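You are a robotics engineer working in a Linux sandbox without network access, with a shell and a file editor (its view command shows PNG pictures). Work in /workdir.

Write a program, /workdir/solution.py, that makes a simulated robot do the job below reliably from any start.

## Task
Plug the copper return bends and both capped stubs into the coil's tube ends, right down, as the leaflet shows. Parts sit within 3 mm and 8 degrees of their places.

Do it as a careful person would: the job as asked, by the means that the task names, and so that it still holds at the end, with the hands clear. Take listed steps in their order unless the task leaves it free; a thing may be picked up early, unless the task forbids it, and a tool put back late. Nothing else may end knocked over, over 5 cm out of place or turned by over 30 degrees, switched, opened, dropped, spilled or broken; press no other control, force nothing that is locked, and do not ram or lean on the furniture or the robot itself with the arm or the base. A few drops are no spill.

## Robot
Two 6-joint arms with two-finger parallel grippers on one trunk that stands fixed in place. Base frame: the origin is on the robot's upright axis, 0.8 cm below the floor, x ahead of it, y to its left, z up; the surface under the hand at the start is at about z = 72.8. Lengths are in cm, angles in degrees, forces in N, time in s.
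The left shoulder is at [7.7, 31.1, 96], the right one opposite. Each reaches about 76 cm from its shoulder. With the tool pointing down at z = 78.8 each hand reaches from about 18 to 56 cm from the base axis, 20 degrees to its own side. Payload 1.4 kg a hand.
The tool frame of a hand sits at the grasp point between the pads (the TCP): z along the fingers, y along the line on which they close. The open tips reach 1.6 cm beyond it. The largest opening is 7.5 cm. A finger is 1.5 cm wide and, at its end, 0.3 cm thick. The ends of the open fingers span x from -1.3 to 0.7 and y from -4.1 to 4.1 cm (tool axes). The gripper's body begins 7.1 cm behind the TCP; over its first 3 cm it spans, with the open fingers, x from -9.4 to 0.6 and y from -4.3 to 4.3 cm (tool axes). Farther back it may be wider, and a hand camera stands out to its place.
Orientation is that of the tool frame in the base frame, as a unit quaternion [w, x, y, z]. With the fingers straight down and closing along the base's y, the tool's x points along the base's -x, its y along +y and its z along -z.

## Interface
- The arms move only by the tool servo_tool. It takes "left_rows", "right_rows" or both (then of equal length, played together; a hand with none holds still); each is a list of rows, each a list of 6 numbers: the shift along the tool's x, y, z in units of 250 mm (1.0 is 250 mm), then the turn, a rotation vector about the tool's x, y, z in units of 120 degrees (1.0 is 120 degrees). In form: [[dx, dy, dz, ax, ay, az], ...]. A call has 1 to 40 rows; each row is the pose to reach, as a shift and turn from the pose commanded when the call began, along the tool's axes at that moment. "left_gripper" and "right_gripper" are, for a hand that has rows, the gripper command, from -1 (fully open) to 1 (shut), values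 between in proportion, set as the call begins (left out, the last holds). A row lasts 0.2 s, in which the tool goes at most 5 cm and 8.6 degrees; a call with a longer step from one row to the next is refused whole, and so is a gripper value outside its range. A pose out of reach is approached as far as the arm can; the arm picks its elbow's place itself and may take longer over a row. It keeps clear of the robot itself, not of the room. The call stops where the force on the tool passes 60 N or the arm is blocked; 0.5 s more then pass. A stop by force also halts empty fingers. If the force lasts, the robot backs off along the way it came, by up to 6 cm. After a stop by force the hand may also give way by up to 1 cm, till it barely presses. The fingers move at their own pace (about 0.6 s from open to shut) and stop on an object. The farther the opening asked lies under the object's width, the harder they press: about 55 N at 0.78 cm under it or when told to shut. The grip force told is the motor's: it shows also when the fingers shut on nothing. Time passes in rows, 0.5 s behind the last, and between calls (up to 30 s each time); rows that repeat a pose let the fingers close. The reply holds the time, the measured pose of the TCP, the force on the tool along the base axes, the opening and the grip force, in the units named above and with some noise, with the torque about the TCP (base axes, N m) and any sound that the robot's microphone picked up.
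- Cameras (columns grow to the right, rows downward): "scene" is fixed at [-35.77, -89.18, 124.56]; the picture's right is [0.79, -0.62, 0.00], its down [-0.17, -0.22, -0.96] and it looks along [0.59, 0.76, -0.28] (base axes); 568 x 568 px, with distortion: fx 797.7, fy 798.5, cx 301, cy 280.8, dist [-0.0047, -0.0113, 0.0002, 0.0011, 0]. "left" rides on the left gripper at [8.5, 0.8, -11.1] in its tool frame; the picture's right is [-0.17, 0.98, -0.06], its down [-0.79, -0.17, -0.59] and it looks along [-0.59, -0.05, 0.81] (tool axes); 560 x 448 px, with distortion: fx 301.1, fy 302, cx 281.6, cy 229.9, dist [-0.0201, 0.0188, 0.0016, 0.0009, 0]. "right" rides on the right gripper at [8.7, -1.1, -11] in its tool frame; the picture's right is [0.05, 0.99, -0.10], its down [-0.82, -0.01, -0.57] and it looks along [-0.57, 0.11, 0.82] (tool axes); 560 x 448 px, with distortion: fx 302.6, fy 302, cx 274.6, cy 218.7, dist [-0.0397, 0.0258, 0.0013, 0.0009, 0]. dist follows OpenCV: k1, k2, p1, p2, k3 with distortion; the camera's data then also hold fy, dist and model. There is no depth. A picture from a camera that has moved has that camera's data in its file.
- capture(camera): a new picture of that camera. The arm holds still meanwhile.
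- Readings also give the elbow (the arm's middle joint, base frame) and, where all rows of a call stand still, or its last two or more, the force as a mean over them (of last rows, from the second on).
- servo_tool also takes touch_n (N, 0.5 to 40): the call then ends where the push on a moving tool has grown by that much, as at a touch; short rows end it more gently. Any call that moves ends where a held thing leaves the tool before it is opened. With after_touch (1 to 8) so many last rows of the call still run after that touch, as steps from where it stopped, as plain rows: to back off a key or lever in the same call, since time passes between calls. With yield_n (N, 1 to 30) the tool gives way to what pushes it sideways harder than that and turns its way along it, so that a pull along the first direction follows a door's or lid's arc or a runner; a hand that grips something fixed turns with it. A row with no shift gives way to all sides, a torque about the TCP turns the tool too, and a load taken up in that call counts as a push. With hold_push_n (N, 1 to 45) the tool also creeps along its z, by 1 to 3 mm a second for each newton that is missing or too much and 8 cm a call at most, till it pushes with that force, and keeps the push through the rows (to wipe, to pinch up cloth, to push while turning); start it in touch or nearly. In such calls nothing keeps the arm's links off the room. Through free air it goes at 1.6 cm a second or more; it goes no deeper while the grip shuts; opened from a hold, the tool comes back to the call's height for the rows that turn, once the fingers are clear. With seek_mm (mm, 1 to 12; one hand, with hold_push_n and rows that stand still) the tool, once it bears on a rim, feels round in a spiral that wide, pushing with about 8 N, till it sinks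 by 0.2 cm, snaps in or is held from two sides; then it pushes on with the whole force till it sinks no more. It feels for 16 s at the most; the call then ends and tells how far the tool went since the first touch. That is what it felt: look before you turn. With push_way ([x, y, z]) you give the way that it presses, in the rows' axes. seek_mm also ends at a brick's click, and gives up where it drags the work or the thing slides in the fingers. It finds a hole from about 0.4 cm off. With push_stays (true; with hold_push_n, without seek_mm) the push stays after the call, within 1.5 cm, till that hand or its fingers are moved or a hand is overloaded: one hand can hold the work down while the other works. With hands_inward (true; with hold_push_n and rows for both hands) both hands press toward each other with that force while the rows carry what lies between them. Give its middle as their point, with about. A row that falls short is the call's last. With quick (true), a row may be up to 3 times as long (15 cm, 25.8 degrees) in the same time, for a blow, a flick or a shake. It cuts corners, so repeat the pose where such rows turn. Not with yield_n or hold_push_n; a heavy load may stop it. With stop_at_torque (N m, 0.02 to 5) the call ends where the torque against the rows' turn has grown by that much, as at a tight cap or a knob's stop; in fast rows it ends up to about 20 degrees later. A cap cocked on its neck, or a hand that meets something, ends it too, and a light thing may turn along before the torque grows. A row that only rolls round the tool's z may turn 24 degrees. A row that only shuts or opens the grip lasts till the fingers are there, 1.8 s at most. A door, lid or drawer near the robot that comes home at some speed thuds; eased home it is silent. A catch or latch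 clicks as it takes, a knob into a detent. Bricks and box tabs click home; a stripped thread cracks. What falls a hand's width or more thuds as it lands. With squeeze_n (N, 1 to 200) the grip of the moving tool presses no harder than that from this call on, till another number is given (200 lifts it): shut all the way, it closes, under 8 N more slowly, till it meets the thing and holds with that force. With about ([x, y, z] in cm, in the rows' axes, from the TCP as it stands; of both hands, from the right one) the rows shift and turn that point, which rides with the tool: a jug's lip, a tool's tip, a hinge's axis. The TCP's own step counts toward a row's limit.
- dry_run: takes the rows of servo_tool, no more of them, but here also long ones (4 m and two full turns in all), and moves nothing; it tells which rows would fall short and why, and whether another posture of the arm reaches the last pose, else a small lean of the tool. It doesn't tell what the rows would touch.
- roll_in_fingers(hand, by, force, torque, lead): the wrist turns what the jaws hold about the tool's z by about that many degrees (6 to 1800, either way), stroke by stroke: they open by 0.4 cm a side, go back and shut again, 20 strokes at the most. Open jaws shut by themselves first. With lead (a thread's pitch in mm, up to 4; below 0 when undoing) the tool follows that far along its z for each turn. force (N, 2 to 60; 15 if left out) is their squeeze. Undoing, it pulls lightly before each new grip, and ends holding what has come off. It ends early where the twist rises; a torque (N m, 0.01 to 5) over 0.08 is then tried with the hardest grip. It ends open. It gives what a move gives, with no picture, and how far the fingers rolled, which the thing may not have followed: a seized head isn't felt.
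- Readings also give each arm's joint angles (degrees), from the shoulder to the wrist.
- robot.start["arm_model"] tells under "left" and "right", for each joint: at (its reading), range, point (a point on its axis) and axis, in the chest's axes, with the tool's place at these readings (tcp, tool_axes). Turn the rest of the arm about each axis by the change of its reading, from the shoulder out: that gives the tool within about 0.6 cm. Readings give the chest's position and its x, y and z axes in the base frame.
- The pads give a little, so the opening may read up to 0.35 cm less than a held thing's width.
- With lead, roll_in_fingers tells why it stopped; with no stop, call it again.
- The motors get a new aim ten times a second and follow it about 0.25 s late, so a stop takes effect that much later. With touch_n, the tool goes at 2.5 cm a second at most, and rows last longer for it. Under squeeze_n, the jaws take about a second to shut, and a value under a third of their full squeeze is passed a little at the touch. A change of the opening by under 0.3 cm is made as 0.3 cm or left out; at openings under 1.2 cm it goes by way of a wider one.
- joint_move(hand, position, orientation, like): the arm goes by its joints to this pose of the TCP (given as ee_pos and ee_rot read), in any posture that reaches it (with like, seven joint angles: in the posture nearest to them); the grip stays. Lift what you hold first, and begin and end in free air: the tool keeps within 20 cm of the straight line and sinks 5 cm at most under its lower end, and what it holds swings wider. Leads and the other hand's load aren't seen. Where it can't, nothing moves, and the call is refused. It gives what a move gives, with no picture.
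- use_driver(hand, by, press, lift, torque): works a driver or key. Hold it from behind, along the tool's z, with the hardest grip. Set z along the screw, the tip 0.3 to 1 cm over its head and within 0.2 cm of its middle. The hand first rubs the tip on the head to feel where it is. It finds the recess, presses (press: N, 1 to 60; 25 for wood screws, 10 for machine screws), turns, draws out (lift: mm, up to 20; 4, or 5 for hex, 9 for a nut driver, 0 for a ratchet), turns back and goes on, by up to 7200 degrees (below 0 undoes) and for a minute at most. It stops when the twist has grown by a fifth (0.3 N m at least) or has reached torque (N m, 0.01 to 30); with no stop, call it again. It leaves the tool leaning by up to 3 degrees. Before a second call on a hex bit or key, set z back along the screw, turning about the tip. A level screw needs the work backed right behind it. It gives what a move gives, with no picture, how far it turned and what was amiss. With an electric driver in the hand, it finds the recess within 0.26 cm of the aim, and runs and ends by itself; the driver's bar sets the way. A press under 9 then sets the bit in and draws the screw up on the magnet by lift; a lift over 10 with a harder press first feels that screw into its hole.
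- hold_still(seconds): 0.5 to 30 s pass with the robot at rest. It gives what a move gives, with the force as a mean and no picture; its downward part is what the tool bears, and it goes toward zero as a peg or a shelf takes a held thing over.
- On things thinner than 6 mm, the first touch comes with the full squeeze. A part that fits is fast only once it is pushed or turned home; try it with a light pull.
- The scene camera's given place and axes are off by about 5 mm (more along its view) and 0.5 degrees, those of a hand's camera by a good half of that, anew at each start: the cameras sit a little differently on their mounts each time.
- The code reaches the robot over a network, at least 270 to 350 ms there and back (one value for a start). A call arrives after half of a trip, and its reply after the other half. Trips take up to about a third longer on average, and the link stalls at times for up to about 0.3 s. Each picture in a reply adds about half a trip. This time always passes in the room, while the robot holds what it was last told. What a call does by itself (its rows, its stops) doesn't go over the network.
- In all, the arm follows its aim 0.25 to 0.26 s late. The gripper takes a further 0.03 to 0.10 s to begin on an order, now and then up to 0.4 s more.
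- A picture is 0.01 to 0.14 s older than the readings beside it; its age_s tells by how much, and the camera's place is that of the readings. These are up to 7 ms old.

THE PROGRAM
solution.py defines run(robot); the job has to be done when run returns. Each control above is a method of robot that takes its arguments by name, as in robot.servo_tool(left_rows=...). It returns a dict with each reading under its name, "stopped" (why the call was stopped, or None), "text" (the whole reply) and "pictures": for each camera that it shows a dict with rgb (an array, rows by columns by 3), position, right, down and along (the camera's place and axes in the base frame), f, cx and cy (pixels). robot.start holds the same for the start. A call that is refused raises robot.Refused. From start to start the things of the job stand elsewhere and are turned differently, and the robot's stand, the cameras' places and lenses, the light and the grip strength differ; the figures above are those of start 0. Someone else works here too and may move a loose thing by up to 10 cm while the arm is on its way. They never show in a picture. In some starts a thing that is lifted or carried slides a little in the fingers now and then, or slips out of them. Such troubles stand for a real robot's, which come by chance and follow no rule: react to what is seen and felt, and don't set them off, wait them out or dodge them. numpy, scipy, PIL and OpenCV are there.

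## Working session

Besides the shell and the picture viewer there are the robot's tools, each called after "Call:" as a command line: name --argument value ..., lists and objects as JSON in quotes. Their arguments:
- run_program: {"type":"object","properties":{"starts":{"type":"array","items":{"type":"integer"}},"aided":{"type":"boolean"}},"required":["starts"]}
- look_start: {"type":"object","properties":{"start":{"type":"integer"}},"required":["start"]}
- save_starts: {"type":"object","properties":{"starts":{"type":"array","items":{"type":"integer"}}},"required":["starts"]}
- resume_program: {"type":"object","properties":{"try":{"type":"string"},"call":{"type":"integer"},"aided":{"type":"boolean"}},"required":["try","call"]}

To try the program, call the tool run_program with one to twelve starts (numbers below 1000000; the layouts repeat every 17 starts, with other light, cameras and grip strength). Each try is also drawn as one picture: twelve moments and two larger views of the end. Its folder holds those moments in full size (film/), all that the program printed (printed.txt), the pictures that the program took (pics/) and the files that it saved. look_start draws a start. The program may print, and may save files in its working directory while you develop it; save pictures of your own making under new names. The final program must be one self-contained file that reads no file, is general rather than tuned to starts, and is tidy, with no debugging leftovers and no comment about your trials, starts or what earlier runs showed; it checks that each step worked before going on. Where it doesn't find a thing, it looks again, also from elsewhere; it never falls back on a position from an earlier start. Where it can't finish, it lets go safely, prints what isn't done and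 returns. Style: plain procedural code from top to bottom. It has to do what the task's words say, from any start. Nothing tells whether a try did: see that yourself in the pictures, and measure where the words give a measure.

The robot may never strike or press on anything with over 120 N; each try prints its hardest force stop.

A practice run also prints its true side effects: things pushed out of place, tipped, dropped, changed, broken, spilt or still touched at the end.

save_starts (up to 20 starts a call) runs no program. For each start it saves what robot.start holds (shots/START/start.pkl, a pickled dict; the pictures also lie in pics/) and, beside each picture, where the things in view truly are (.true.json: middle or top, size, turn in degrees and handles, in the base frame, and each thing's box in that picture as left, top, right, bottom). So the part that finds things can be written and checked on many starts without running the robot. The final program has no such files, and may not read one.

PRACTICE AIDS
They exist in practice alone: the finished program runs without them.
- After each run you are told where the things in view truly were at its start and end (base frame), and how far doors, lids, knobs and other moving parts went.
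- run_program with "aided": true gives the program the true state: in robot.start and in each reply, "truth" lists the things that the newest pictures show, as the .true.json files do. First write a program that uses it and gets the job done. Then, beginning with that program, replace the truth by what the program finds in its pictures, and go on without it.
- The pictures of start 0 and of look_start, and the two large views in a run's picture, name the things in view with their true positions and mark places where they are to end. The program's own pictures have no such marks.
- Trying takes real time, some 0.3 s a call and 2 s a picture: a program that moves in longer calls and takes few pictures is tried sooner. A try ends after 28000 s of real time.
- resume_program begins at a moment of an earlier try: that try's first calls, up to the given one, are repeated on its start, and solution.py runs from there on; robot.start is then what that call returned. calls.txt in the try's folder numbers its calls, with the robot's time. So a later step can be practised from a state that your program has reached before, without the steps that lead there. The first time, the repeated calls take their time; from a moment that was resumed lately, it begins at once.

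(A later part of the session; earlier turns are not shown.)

Call:
run_program --starts '[139,140,141,142,143,144,145,146,147,148,149,150]'

```text
start 139: the program ran to its end; ended at 969 s after 506 calls; force stops 0; side effects: none; picture: runs/037_start139/film.png
truly, at the start (base frame, cm): return bend middle [29.7, 30.7, 75.5], turned 12.0 degrees; return bend middle [34.9, 36.8, 75.5], turned 96.0 degrees; return bend middle [39.7, 37.3, 75.5], turned 96.0 degrees; return bend middle [45.5, 43.3, 75.1], turned -49.0 degrees; return bend middle [41.5, -17.7, 73.3], turned -15.0 degrees; return bend middle [44.5, -9.5, 75.5], turned 96.0 degrees; return bend middle [49.3, -9.0, 75.5], turned 96.0 degrees; yellow capped inlet stub middle [32.4, -3.5, 77.2], turned -48.0 degrees; blue capped outlet stub middle [34.4, -14.8, 77.2], turned -73.0 degrees; evaporator coil middle [44.5, 14.2, 80.0], turned -84.0 degrees; coil job board middle [39.7, 13.7, 73.7], turned -84.0 degrees; paint brush middle [53.7, 41.8, 73.6], turned -85.0 degrees; coil leaflet middle [61.0, 3.7, 86.0], turned -84.0 degrees; sponge middle [55.3, -26.5, 74.4]; wire brush middle [62.7, 39.1, 74.8], turned -84.0 degrees
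truly, at the end (base frame, cm): return bend middle [42.0, 22.2, 87.1], turned 96.0 degrees; return bend middle [42.8, 14.9, 87.1], turned -84.0 degrees; return bend middle [46.1, 13.4, 87.1], turned 96.0 degrees; return bend middle [45.4, 20.7, 87.1], turned -84.0 degrees; return bend middle [43.5, 7.6, 87.1], turned 96.0 degrees; return bend middle [45.8, 1.4, 87.1], turned -24.0 degrees; return bend middle [46.9, 6.1, 87.1], turned 96.0 degrees; yellow capped inlet stub middle [41.5, 27.6, 88.8], turned 11.0 degrees; blue capped outlet stub middle [44.8, 26.1, 88.8], turned 9.0 degrees; paint brush middle [53.7, 41.8, 73.6], turned -85.0 degrees; evaporator coil middle [44.5, 14.1, 80.0], turned -84.0 degrees; sponge middle [55.3, -26.5, 74.4]; wire brush middle [62.7, 39.1, 74.8], turned -84.0 degrees; coil job board middle [39.7, 13.7, 73.7], turned -84.0 degrees
truly, parts that move: long nose pliers handle turns from 0 (shut) to 35 (open) degrees: -0 at the start, -0 to -0 on the way, -0 at the end
9 of 9 parts are in place.
calls 507 real 1388 cpu 107

start 140: the program ran to its end; ended at 901 s after 484 calls; force stops 0; side effects: none; picture: runs/037_start140/film.png
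truly, at the start (base frame, cm): return bend middle [44.7, 29.3, 74.0], turned -68.0 degrees; return bend middle [48.5, 36.0, 74.0], turned 91.0 degrees; return bend middle [53.5, 36.1, 74.0], turned 91.0 degrees; return bend middle [61.1, 36.6, 74.0], turned -87.0 degrees; return bend middle [49.5, -12.7, 74.0], turned 91.0 degrees; return bend middle [54.4, -12.6, 74.0], turned 91.0 degrees; return bend middle [60.6, -20.4, 73.1], turned 78.0 degrees; yellow capped inlet stub middle [40.3, -13.8, 74.8], turned -56.0 degrees; blue capped outlet stub middle [44.4, -17.2, 75.7], turned 164.0 degrees; evaporator coil middle [56.4, 11.8, 78.7], turned -89.0 degrees; coil job board middle [51.5, 11.7, 72.2], turned -89.0 degrees
truly, at the end (base frame, cm): return bend middle [56.7, -1.4, 86.0], turned -29.0 degrees; return bend middle [57.9, 18.5, 86.0], turned 91.0 degrees; return bend middle [54.6, 20.3, 86.0], turned 91.0 degrees; return bend middle [54.7, 12.7, 86.0], turned -89.0 degrees; return bend middle [58.1, 10.9, 86.0], turned 91.0 degrees; return bend middle [54.9, 5.2, 86.0], turned 91.0 degrees; return bend middle [58.2, 3.3, 86.0], turned 91.0 degrees; yellow capped inlet stub middle [54.5, 26.0, 87.8], turned -10.0 degrees; blue capped outlet stub middle [57.8, 24.2, 87.8], turned -156.0 degrees
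truly, parts that move: long nose pliers handle turns from 0 (shut) to 35 (open) degrees: -0 at the start, -0 to -0 on the way, -0 at the end; degreaser spray trigger turns from 0 (shut) to 20 (open) degrees: -0 at the start, -0 to -0 on the way, -0 at the end
9 of 9 parts are in place.
calls 485 real 1283 cpu 118

start 141: the program ran to its end; ended at 936 s after 511 calls; force stops 0; side effects: none; picture: runs/037_start141/film.png
truly, at the start (base frame, cm): return bend middle [41.4, 30.1, 74.2], turned 75.0 degrees; return bend middle [45.3, 29.8, 74.2], turned -59.0 degrees; return bend middle [51.5, 39.0, 74.2], turned 94.0 degrees; return bend middle [56.2, 39.4, 74.2], turned 94.0 degrees; return bend middle [51.6, -15.1, 73.4], turned -84.0 degrees; return bend middle [55.1, -7.2, 74.2], turned 94.0 degrees; return bend middle [61.0, -14.4, 73.4], turned 137.0 degrees; yellow capped inlet stub middle [43.2, -6.6, 75.9], turned -177.0 degrees; blue capped outlet stub middle [43.7, -12.7, 75.9], turned -17.0 degrees
truly, at the end (base frame, cm): return bend middle [56.7, 22.5, 85.6], turned 94.0 degrees; return bend middle [57.2, 15.3, 85.6], turned -86.0 degrees; return bend middle [53.5, 24.0, 85.6], turned 94.0 degrees; return bend middle [54.0, 16.8, 85.6], turned 94.0 degrees; return bend middle [54.6, 9.6, 85.6], turned -86.0 degrees; return bend middle [57.8, 8.1, 85.6], turned 94.0 degrees; return bend middle [56.6, 3.5, 85.6], turned 154.0 degrees; yellow capped inlet stub middle [53.0, 29.4, 87.3], turned -128.0 degrees; blue capped outlet stub middle [56.3, 27.8, 87.3], turned 47.0 degrees; paint brush middle [64.7, 43.4, 72.4], turned -85.0 degrees
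truly, parts that move: degreaser spray trigger turns from 0 (shut) to 20 (open) degrees: -0 at the start, -0 to -0 on the way, -0 at the end; long nose pliers handle turns from 0 (shut) to 35 (open) degrees: -0 at the start, -0 to -0 on the way, -0 at the end
9 of 9 parts are in place.
calls 512 real 1406 cpu 120

start 142: the program ran to its end; ended at 917 s after 507 calls; force stops 0; side effects: none; picture: runs/037_start142/film.png
truly, at the start (base frame, cm): return bend middle [39.2, 16.4, 74.5], turned 85.0 degrees; return bend middle [39.7, 21.6, 74.5], turned -6.0 degrees; return bend middle [45.2, 24.6, 72.3], turned -65.0 degrees; return bend middle [52.8, 22.1, 74.1], turned 93.0 degrees; return bend middle [40.3, -32.5, 74.5], turned 85.0 degrees; return bend middle [45.2, -32.9, 74.5], turned 85.0 degrees; return bend middle [50.2, -33.3, 74.5], turned 85.0 degrees; yellow capped inlet stub middle [35.5, -29.8, 76.3], turned -106.0 degrees; blue capped outlet stub middle [33.4, -36.9, 76.3], turned -54.0 degrees; evaporator coil middle [49.6, -8.8, 79.2], turned -95.0 degrees; coil job board middle [44.7, -8.5, 72.7], turned -95.0 degrees; coil leaflet middle [65.0, -23.6, 85.0], turned -95.0 degrees
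truly, at the end (base frame, cm): return bend middle [51.2, -9.9, 86.6], turned 86.0 degrees; return bend middle [51.8, -2.4, 86.6], turned -95.0 degrees; return bend middle [47.5, -15.3, 86.6], turned -95.0 degrees; return bend middle [48.6, -0.2, 86.6], turned 85.0 degrees; return bend middle [50.6, -17.5, 86.6], turned 85.0 degrees; return bend middle [48.5, -22.0, 86.6], turned -35.0 degrees; return bend middle [48.1, -7.8, 86.6], turned 85.0 degrees; yellow capped inlet stub middle [49.1, 5.4, 88.3], turned -4.0 degrees; blue capped outlet stub middle [52.2, 3.3, 88.3], turned 68.0 degrees; thermostat dial middle [33.2, 82.9, 85.2], turned to -50.0 degrees (shut -50.0, open 50.0); sponge middle [61.7, -53.5, 73.3]; degreaser spray trigger middle [72.2, -55.2, 94.2], turned to -0.0 degrees (shut 0.0, open 20.0); wiring loom middle [57.4, 74.2, 81.2]; control box middle [39.2, 84.8, 80.4], turned 26.0 degrees; fan selector middle [33.6, 87.8, 85.2], turned to -45.0 degrees (shut -45.0, open 45.0); fresh air lever middle [44.7, 87.4, 93.2], slid to 0.0 (shut 0.0, open 4.5)
truly, parts that move: degreaser spray trigger turns from 0 (shut) to 20 (open) degrees: -0 at the start, -0 to -0 on the way, -0 at the end; long nose pliers handle turns from 0 (shut) to 35 (open) degrees: -0 at the start, -0 to -0 on the way, -0 at the end; thermostat dial turns from -50 (shut) to 50 (open) degrees: -50 at the start, -50 to -50 on the way, -50 at the end; fresh air lever slides from 0 (shut) to 45 (open) mm: 0 at the start, 0 to 0 on the way, 0 at the end; fan selector turns from -45 (shut) to 45 (open) degrees: -45 at the start, -45 to -45 on the way, -45 at the end
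9 of 9 parts are in place.
calls 508 real 1405 cpu 124

start 143: the program ran to its end; ended at 884 s after 478 calls; force stops 0; side effects: none; picture: runs/037_start143/film.png
truly, at the start (base frame, cm): return bend middle [40.3, 14.6, 75.4], turned -42.0 degrees; return bend middle [44.2, 22.4, 75.4], turned 90.0 degrees; return bend middle [48.3, 28.9, 74.5], turned 16.0 degrees; return bend middle [54.7, 29.3, 74.5], turned -26.0 degrees; return bend middle [44.0, -25.3, 75.4], turned 90.0 degrees; return bend middle [48.9, -25.3, 75.4], turned 90.0 degrees; return bend middle [53.8, -25.3, 75.4], turned 90.0 degrees; yellow capped inlet stub middle [36.3, -20.7, 77.1], turned -159.0 degrees; blue capped outlet stub middle [39.2, -27.5, 77.1], turned -22.0 degrees
truly, at the end (base frame, cm): return bend middle [53.0, 5.0, 87.2], turned -90.0 degrees; return bend middle [49.8, 6.9, 87.2], turned 90.0 degrees; return bend middle [53.0, -2.4, 87.2], turned -90.0 degrees; return bend middle [49.8, -0.5, 87.2], turned -91.0 degrees; return bend middle [51.3, -14.4, 87.2], turned -30.0 degrees; return bend middle [53.0, -9.8, 87.2], turned 90.0 degrees; return bend middle [49.8, -8.0, 87.2], turned 90.0 degrees; yellow capped inlet stub middle [49.8, 12.5, 88.9], turned -112.0 degrees; blue capped outlet stub middle [53.0, 10.6, 88.9], turned -42.0 degrees; sponge middle [62.1, -48.1, 74.3]; degreaser spray trigger middle [74.8, -42.8, 95.2], turned to -0.0 degrees (shut 0.0, open 20.0)
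truly, parts that move: degreaser spray trigger turns from 0 (shut) to 20 (open) degrees: -0 at the start, -0 to -0 on the way, -0 at the end; long nose pliers handle turns from 0 (shut) to 35 (open) degrees: -0 at the start, -0 to -0 on the way, -0 at the end; thermostat dial turns from -50 (shut) to 50 (open) degrees: -50 at the start, -50 to -50 on the way, -50 at the end
9 of 9 parts are in place.
calls 479 real 1273 cpu 113

start 144: the program ran to its end; ended at 1093 s after 577 calls; force stops 0; side effects: none; picture: runs/037_start144/film.png
truly, at the start (base frame, cm): return bend middle [37.7, 15.0, 74.3], turned -117.0 degrees; return bend middle [42.2, 27.5, 74.3], turned 87.0 degrees; return bend middle [35.6, 34.7, 73.5], turned -164.0 degrees; return bend middle [51.5, 27.0, 74.3], turned 87.0 degrees; return bend middle [39.8, -18.5, 74.3], turned 87.0 degrees; return bend middle [44.5, -18.8, 74.3], turned 87.0 degrees; return bend middle [49.7, -26.0, 74.0], turned -91.0 degrees; yellow capped inlet stub middle [31.3, -12.7, 75.1], turned -148.0 degrees; blue capped outlet stub middle [30.6, -25.7, 75.1], turned -122.0 degrees; evaporator coil middle [48.0, 4.1, 78.8], turned -93.0 degrees; coil job board middle [43.3, 4.4, 72.6], turned -93.0 degrees; coil leaflet middle [64.1, -10.2, 84.9], turned -93.0 degrees; paint brush middle [61.2, 31.0, 72.4], turned -80.0 degrees
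truly, at the end (base frame, cm): return bend middle [46.9, 12.3, 85.7], turned -93.0 degrees; return bend middle [49.5, 3.2, 85.7], turned 87.0 degrees; return bend middle [49.9, 10.3, 85.7], turned 87.0 degrees; return bend middle [46.5, 5.1, 85.7], turned 87.0 degrees; return bend middle [49.2, -4.0, 85.7], turned 87.0 degrees; return bend middle [46.2, -2.1, 85.7], turned 88.0 degrees; return bend middle [47.4, -8.4, 85.7], turned -33.0 degrees; yellow capped inlet stub middle [47.1, 17.6, 87.4], turned -88.0 degrees; blue capped outlet stub middle [50.2, 15.7, 87.4], turned -157.0 degrees; sponge middle [58.4, -42.9, 73.3]; paint brush middle [61.2, 31.0, 72.4], turned -80.0 degrees
truly, parts that move: long nose pliers handle turns from 0 (shut) to 35 (open) degrees: -0 at the start, -0 to -0 on the way, -0 at the end; degreaser spray trigger turns from 0 (shut) to 20 (open) degrees: -0 at the start, -0 to -0 on the way, -0 at the end
Setback with 7 parts in: the part slipped out of the fingers.
9 of 9 parts are in place.
calls 578 real 1578 cpu 147

start 145: the program ran to its end; ended at 973 s after 533 calls; force stops 0; side effects: none; picture: runs/037_start145/film.png
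truly, at the start (base frame, cm): return bend middle [44.6, 8.5, 74.1], turned 91.0 degrees; return bend middle [52.9, 20.4, 74.1], turned 84.0 degrees; return bend middle [57.6, 19.9, 74.1], turned 84.0 degrees; return bend middle [62.3, 19.4, 74.1], turned 84.0 degrees; return bend middle [48.0, -25.8, 74.1], turned 84.0 degrees; return bend middle [52.1, -32.2, 73.7], turned -52.0 degrees; return bend middle [57.4, -26.8, 74.1], turned 84.0 degrees; yellow capped inlet stub middle [41.4, -21.4, 75.7], turned 25.0 degrees; blue capped outlet stub middle [40.5, -31.9, 74.9], turned 112.0 degrees; evaporator coil middle [57.5, -3.4, 78.5], turned -96.0 degrees; coil job board middle [52.8, -2.9, 72.3], turned -96.0 degrees; coil leaflet middle [72.7, -18.6, 84.6], turned -96.0 degrees
truly, at the end (base frame, cm): return bend middle [58.2, -11.7, 85.5], turned 84.0 degrees; return bend middle [56.8, 4.8, 85.5], turned 84.0 degrees; return bend middle [59.7, 2.7, 85.5], turned 84.0 degrees; return bend middle [56.0, -2.4, 85.5], turned 84.0 degrees; return bend middle [55.3, -9.5, 85.5], turned 84.0 degrees; return bend middle [56.2, -16.0, 85.5], turned -36.0 degrees; return bend middle [59.0, -4.5, 85.5], turned 84.0 degrees; yellow capped inlet stub middle [57.4, 10.2, 87.2], turned 60.0 degrees; blue capped outlet stub middle [60.3, 8.1, 87.2], turned 113.0 degrees; sponge middle [64.9, -51.8, 73.0]
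truly, parts that move: long nose pliers handle turns from 0 (shut) to 35 (open) degrees: -0 at the start, -0 to -0 on the way, -0 at the end; degreaser spray trigger turns from 0 (shut) to 20 (open) degrees: -0 at the start, -0 to -0 on the way, -0 at the end
9 of 9 parts are in place.
calls 534 real 1372 cpu 101

start 146: the program ran to its end; ended at 1101 s after 573 calls; force stops 0; side effects: none; picture: runs/037_start146/film.png
truly, at the start (base frame, cm): return bend middle [27.7, 11.3, 74.1], turned -113.0 degrees; return bend middle [34.8, 10.6, 74.5], turned -100.0 degrees; return bend middle [42.6, 23.0, 74.5], turned 84.0 degrees; return bend middle [47.4, 22.5, 74.5], turned 84.0 degrees; return bend middle [31.2, -16.1, 74.5], turned -102.0 degrees; return bend middle [32.1, -31.8, 72.6], turned 4.0 degrees; return bend middle [38.4, -34.1, 72.3], turned -92.0 degrees; yellow capped inlet stub middle [24.5, -15.8, 75.3], turned -18.0 degrees; blue capped outlet stub middle [25.8, -20.7, 76.2], turned -174.0 degrees; evaporator coil middle [42.7, -1.3, 79.1], turned -96.0 degrees; coil job board middle [37.8, -0.8, 72.7], turned -96.0 degrees; coil leaflet middle [57.8, -16.3, 85.0], turned -96.0 degrees; sponge middle [48.8, -44.9, 73.3]; degreaser spray trigger middle [69.1, -46.3, 94.2], turned to -0.0 degrees (shut 0.0, open 20.0); paint brush middle [57.5, 23.8, 72.5], turned -89.0 degrees
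truly, at the end (base frame, cm): return bend middle [41.4, -14.4, 86.4], turned 144.0 degrees; return bend middle [44.9, 5.1, 86.4], turned -96.0 degrees; return bend middle [41.1, -0.2, 86.4], turned 84.0 degrees; return bend middle [41.8, 7.3, 86.4], turned 84.0 degrees; return bend middle [40.4, -7.6, 86.4], turned -96.0 degrees; return bend middle [43.4, -9.8, 86.4], turned 85.0 degrees; return bend middle [44.2, -2.4, 86.4], turned 84.0 degrees; yellow capped inlet stub middle [42.4, 12.9, 88.1], turned 41.0 degrees; blue capped outlet stub middle [45.4, 10.7, 88.1], turned -119.0 degrees; sponge middle [48.8, -44.9, 73.3]; degreaser spray trigger middle [69.1, -46.3, 94.2], turned to -0.0 degrees (shut 0.0, open 20.0); degreaser spray middle [67.0, -49.4, 85.2], turned -124.0 degrees; long screwdriver middle [60.3, 52.3, 73.4], turned -92.0 degrees; coil leaflet middle [57.8, -16.3, 85.0], turned -96.0 degrees
truly, parts that move: degreaser spray trigger turns from 0 (shut) to 20 (open) degrees: -0 at the start, -0 to -0 on the way, -0 at the end; long nose pliers handle turns from 0 (shut) to 35 (open) degrees: -0 at the start, -0 to -0 on the way, -0 at the end
Setback with 2 parts in: the part slipped out of the fingers.
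9 of 9 parts are in place.
calls 574 real 1537 cpu 132

start 147: the program ran to its end; ended at 965 s after 550 calls; force stops 0; side effects: none; picture: runs/037_start147/film.png
truly, at the start (base frame, cm): return bend middle [50.2, 9.0, 75.0], turned 81.0 degrees; return bend middle [52.7, 24.2, 75.0], turned 84.0 degrees; return bend middle [57.6, 23.6, 75.0], turned 84.0 degrees; return bend middle [62.4, 23.1, 75.0], turned 84.0 degrees; return bend middle [49.4, -18.9, 75.0], turned 165.0 degrees; return bend middle [50.3, -32.3, 72.8], turned 26.0 degrees; return bend middle [57.2, -24.7, 75.0], turned 84.0 degrees; yellow capped inlet stub middle [42.9, -15.7, 76.7], turned -33.0 degrees; blue capped outlet stub middle [37.9, -22.7, 75.8], turned 102.0 degrees
truly, at the end (base frame, cm): return bend middle [58.1, -9.1, 86.8], turned 84.0 degrees; return bend middle [55.9, 0.6, 86.8], turned 84.0 degrees; return bend middle [59.7, 5.8, 86.8], turned 84.0 degrees; return bend middle [58.9, -1.6, 86.8], turned 84.0 degrees; return bend middle [56.0, -13.5, 86.8], turned 144.0 degrees; return bend middle [56.7, 8.0, 86.8], turned 84.0 degrees; return bend middle [55.1, -6.9, 86.8], turned 84.0 degrees; yellow capped inlet stub middle [57.3, 13.6, 88.6], turned 13.0 degrees; blue capped outlet stub middle [60.3, 11.4, 88.6], turned 149.0 degrees; sponge middle [61.8, -47.3, 73.8]
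truly, parts that move: long nose pliers handle turns from 0 (shut) to 35 (open) degrees: -0 at the start, -0 to -0 on the way, -0 at the end; degreaser spray trigger turns from 0 (shut) to 20 (open) degrees: -0 at the start, -0 to -0 on the way, -0 at the end; bench scale tare button slides from 0 (shut) to 2 (open) mm: -0 at the start, -0 to -0 on the way, -0 at the end
9 of 9 parts are in place.
calls 551 real 1333 cpu 111

start 148: the program ran to its end; ended at 915 s after 516 calls; force stops 0; side effects: none; picture: runs/037_start148/film.png
truly, at the start (base frame, cm): return bend middle [35.4, 10.8, 74.7], turned 144.0 degrees; return bend middle [41.5, 16.7, 74.7], turned -94.0 degrees; return bend middle [46.2, 16.3, 74.7], turned 86.0 degrees; return bend middle [51.0, 15.9, 74.7], turned 86.0 degrees; return bend middle [37.9, -29.9, 74.7], turned 86.0 degrees; return bend middle [39.6, -37.2, 74.3], turned -84.0 degrees; return bend middle [47.8, -37.1, 74.3], turned 38.0 degrees; yellow capped inlet stub middle [31.6, -24.5, 76.4], turned 33.0 degrees; blue capped outlet stub middle [29.8, -36.8, 75.5], turned 82.0 degrees; evaporator coil middle [46.8, -7.2, 79.2], turned -94.0 degrees; coil job board middle [42.1, -6.8, 73.0], turned -94.0 degrees; coil leaflet middle [62.5, -21.9, 85.3], turned -94.0 degrees; sponge middle [55.7, -49.1, 73.6]
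truly, at the end (base frame, cm): return bend middle [45.6, 1.2, 86.2], turned 86.0 degrees; return bend middle [48.2, -8.1, 86.2], turned -94.0 degrees; return bend middle [48.7, -0.8, 86.2], turned 85.0 degrees; return bend middle [45.1, -6.0, 86.2], turned 86.0 degrees; return bend middle [45.8, -19.8, 86.2], turned -34.0 degrees; return bend middle [47.6, -15.3, 86.2], turned 86.0 degrees; return bend middle [44.6, -13.3, 86.2], turned 86.0 degrees; yellow capped inlet stub middle [46.0, 6.6, 87.9], turned 16.0 degrees; blue capped outlet stub middle [49.0, 4.6, 87.9], turned 69.0 degrees; sponge middle [55.7, -49.1, 73.6]; thermostat dial middle [30.2, 84.5, 85.5], turned to -50.0 degrees (shut -50.0, open 50.0); degreaser spray trigger middle [70.4, -53.1, 94.5], turned to -0.0 degrees (shut 0.0, open 20.0); wiring loom middle [54.5, 75.9, 81.5]; long screwdriver middle [63.5, 46.7, 73.7], turned -90.0 degrees; control box middle [36.3, 86.4, 80.7], turned 27.0 degrees; coil leaflet middle [62.5, -21.9, 85.3], turned -94.0 degrees
truly, parts that move: degreaser spray trigger turns from 0 (shut) to 20 (open) degrees: -0 at the start, -0 to -0 on the way, -0 at the end; long nose pliers handle turns from 0 (shut) to 35 (open) degrees: -0 at the start, -0 to -0 on the way, -0 at the end; thermostat dial turns from -50 (shut) to 50 (open) degrees: -50 at the start, -50 to -50 on the way, -50 at the end
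9 of 9 parts are in place.
calls 517 real 1338 cpu 109

start 149: the program ran to its end; ended at 1062 s after 581 calls; force stops 0; side effects: none; picture: runs/037_start149/film.png
truly, at the start (base frame, cm): return bend middle [44.8, 12.9, 74.6], turned 114.0 degrees; return bend middle [52.0, 34.4, 72.4], turned -3.0 degrees; return bend middle [55.6, 23.6, 74.6], turned 85.0 degrees; return bend middle [60.0, 28.2, 74.6], turned 161.0 degrees; return bend middle [46.3, -24.7, 74.6], turned 85.0 degrees; return bend middle [52.8, -29.9, 74.6], turned 177.0 degrees; return bend middle [56.3, -25.6, 74.6], turned 85.0 degrees; yellow capped inlet stub middle [39.2, -19.7, 76.4], turned 90.0 degrees; blue capped outlet stub middle [41.2, -26.6, 76.4], turned 97.0 degrees
truly, at the end (base frame, cm): return bend middle [55.1, 7.7, 86.7], turned 85.0 degrees; return bend middle [53.7, -7.4, 86.7], turned -95.0 degrees; return bend middle [58.2, 5.5, 86.7], turned 85.0 degrees; return bend middle [54.4, 0.1, 86.7], turned 84.0 degrees; return bend middle [54.8, -14.3, 86.7], turned -35.0 degrees; return bend middle [56.8, -9.6, 86.7], turned -95.0 degrees; return bend middle [57.5, -2.1, 86.7], turned 85.0 degrees; yellow capped inlet stub middle [55.6, 13.4, 88.5], turned 115.0 degrees; blue capped outlet stub middle [58.7, 11.2, 88.5], turned 118.0 degrees
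truly, parts that move: degreaser spray trigger turns from 0 (shut) to 20 (open) degrees: -0 at the start, -0 to -0 on the way, -0 at the end; long nose pliers handle turns from 0 (shut) to 35 (open) degrees: -0 at the start, -0 to -0 on the way, -0 at the end
Setback with 5 parts in: the part slipped out of the fingers.
9 of 9 parts are in place.
calls 582 real 1480 cpu 133

start 150: the program ran to its end; ended at 1016 s after 540 calls; force stops 0; side effects: none; picture: runs/037_start150/film.png
truly, at the start (base frame, cm): return bend middle [30.7, 25.3, 73.5], turned 54.0 degrees; return bend middle [37.0, 39.8, 73.9], turned 95.0 degrees; return bend middle [41.6, 40.2, 73.9], turned 95.0 degrees; return bend middle [40.3, 47.9, 73.0], turned -5.0 degrees; return bend middle [38.4, 1.9, 73.9], turned 49.0 degrees; return bend middle [46.0, -13.1, 73.0], turned 3.0 degrees; return bend middle [50.3, -4.8, 73.9], turned 95.0 degrees; yellow capped inlet stub middle [34.0, -6.3, 75.5], turned 33.0 degrees; blue capped outlet stub middle [35.6, -14.3, 74.7], turned -96.0 degrees; evaporator coil middle [45.9, 17.7, 78.3], turned -85.0 degrees; coil job board middle [41.3, 17.3, 72.2], turned -85.0 degrees; paint brush middle [54.9, 45.8, 72.0], turned -78.0 degrees; coil leaflet middle [63.9, 5.7, 84.5], turned -85.0 degrees; wire brush middle [63.4, 42.4, 73.2], turned -70.0 degrees
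truly, at the end (base frame, cm): return bend middle [47.6, 17.0, 85.1], turned -85.0 degrees; return bend middle [44.3, 18.5, 85.1], turned -85.0 degrees; return bend middle [43.7, 25.5, 85.1], turned -85.0 degrees; return bend middle [45.0, 11.4, 85.1], turned -85.0 degrees; return bend middle [46.9, 24.0, 85.1], turned 95.0 degrees; return bend middle [47.0, 5.3, 85.1], turned -25.0 degrees; return bend middle [48.2, 9.9, 85.1], turned 95.0 degrees; yellow capped inlet stub middle [43.2, 30.8, 86.8], turned 95.0 degrees; blue capped outlet stub middle [46.4, 29.3, 86.8], turned -45.0 degrees; paint brush middle [54.9, 45.8, 72.0], turned -78.0 degrees; evaporator coil middle [45.9, 17.7, 78.3], turned -85.0 degrees; coil job board middle [41.3, 17.3, 72.2], turned -85.0 degrees; wire brush middle [63.4, 42.4, 73.2], turned -70.0 degrees; sponge middle [58.9, -25.8, 72.9]
truly, parts that move: long nose pliers handle turns from 0 (shut) to 35 (open) degrees: -0 at the start, -0 to -0 on the way, -0 at the end; degreaser spray trigger turns from 0 (shut) to 20 (open) degrees: -0 at the start, -0 to -0 on the way, -0 at the end
9 of 9 parts are in place.
calls 541 real 1490 cpu 116
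```

```bash
cd /workdir && ls && cat dev/build.sh && wc -l src/* && grep "MISS\|  push 2\|  push 30\|TEXT" runs/037_*/note.txt | head -30
```

```text
dev
final_029.py
pics
runs
shots
solution.py
src
src_015
src_019
src_021
src_028
src_029
start0
v
#!/bin/bash
# build.sh [extra files]  -> dev solution ; build.sh final -> final solution
cd /workdir
if [ "$1" = final ]; then cat src/*.py | grep -v '^ *say(' > solution.py
else (echo 'def say(*a): pass'; cat src/*.py "$@" dev/devlog.py) > solution.py; fi
python3 -c "exec(open('solution.py').read())" && wc -l solution.py; rm -rf __pycache__
  308 src/a_base.py
  439 src/b_vision.py
  336 src/c_motion.py
  146 src/d_survey.py
  190 src/e_parts.py
  129 src/f_plan.py
  262 src/g_handle.py
   93 src/h_run.py
 1903 total
runs/037_start139/note.txt:[96] MISS [ 0.52  0.57  1.4   1.47 -1.52 -0.16]
runs/037_start144/note.txt:[431] TEXT stopped in row 12 (left hand): the held thing left the tool; the commanded pose is now the measured one []
runs/037_start146/note.txt:[176] TEXT stopped in row 5 (right hand): the held thing left the tool; the commanded pose is now the measured one []
runs/037_start149/note.txt:[332] TEXT stopped in row 6 (left hand): the held thing left the tool; the commanded pose is now the measured one []
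runs/037_start149/note.txt:[466]   push 21 [-0.13  0.   -0.1   1.48  1.89 -2.49]
runs/037_start150/note.txt:[195] MISS [ 0.84  0.58  1.29  1.81 -2.46 -0.06]
```

```bash
cd /workdir && dev/build.sh final && python3 -m py_compile solution.py && wc -l solution.py && awk 'length>120' solution.py && grep -n "say\|open(\|imwrite\|truth\|debug\|pickle" solution.py; python3 -m pyflakes solution.py 2>/dev/null | head
```

```text
1879 solution.py
1879 solution.py
```

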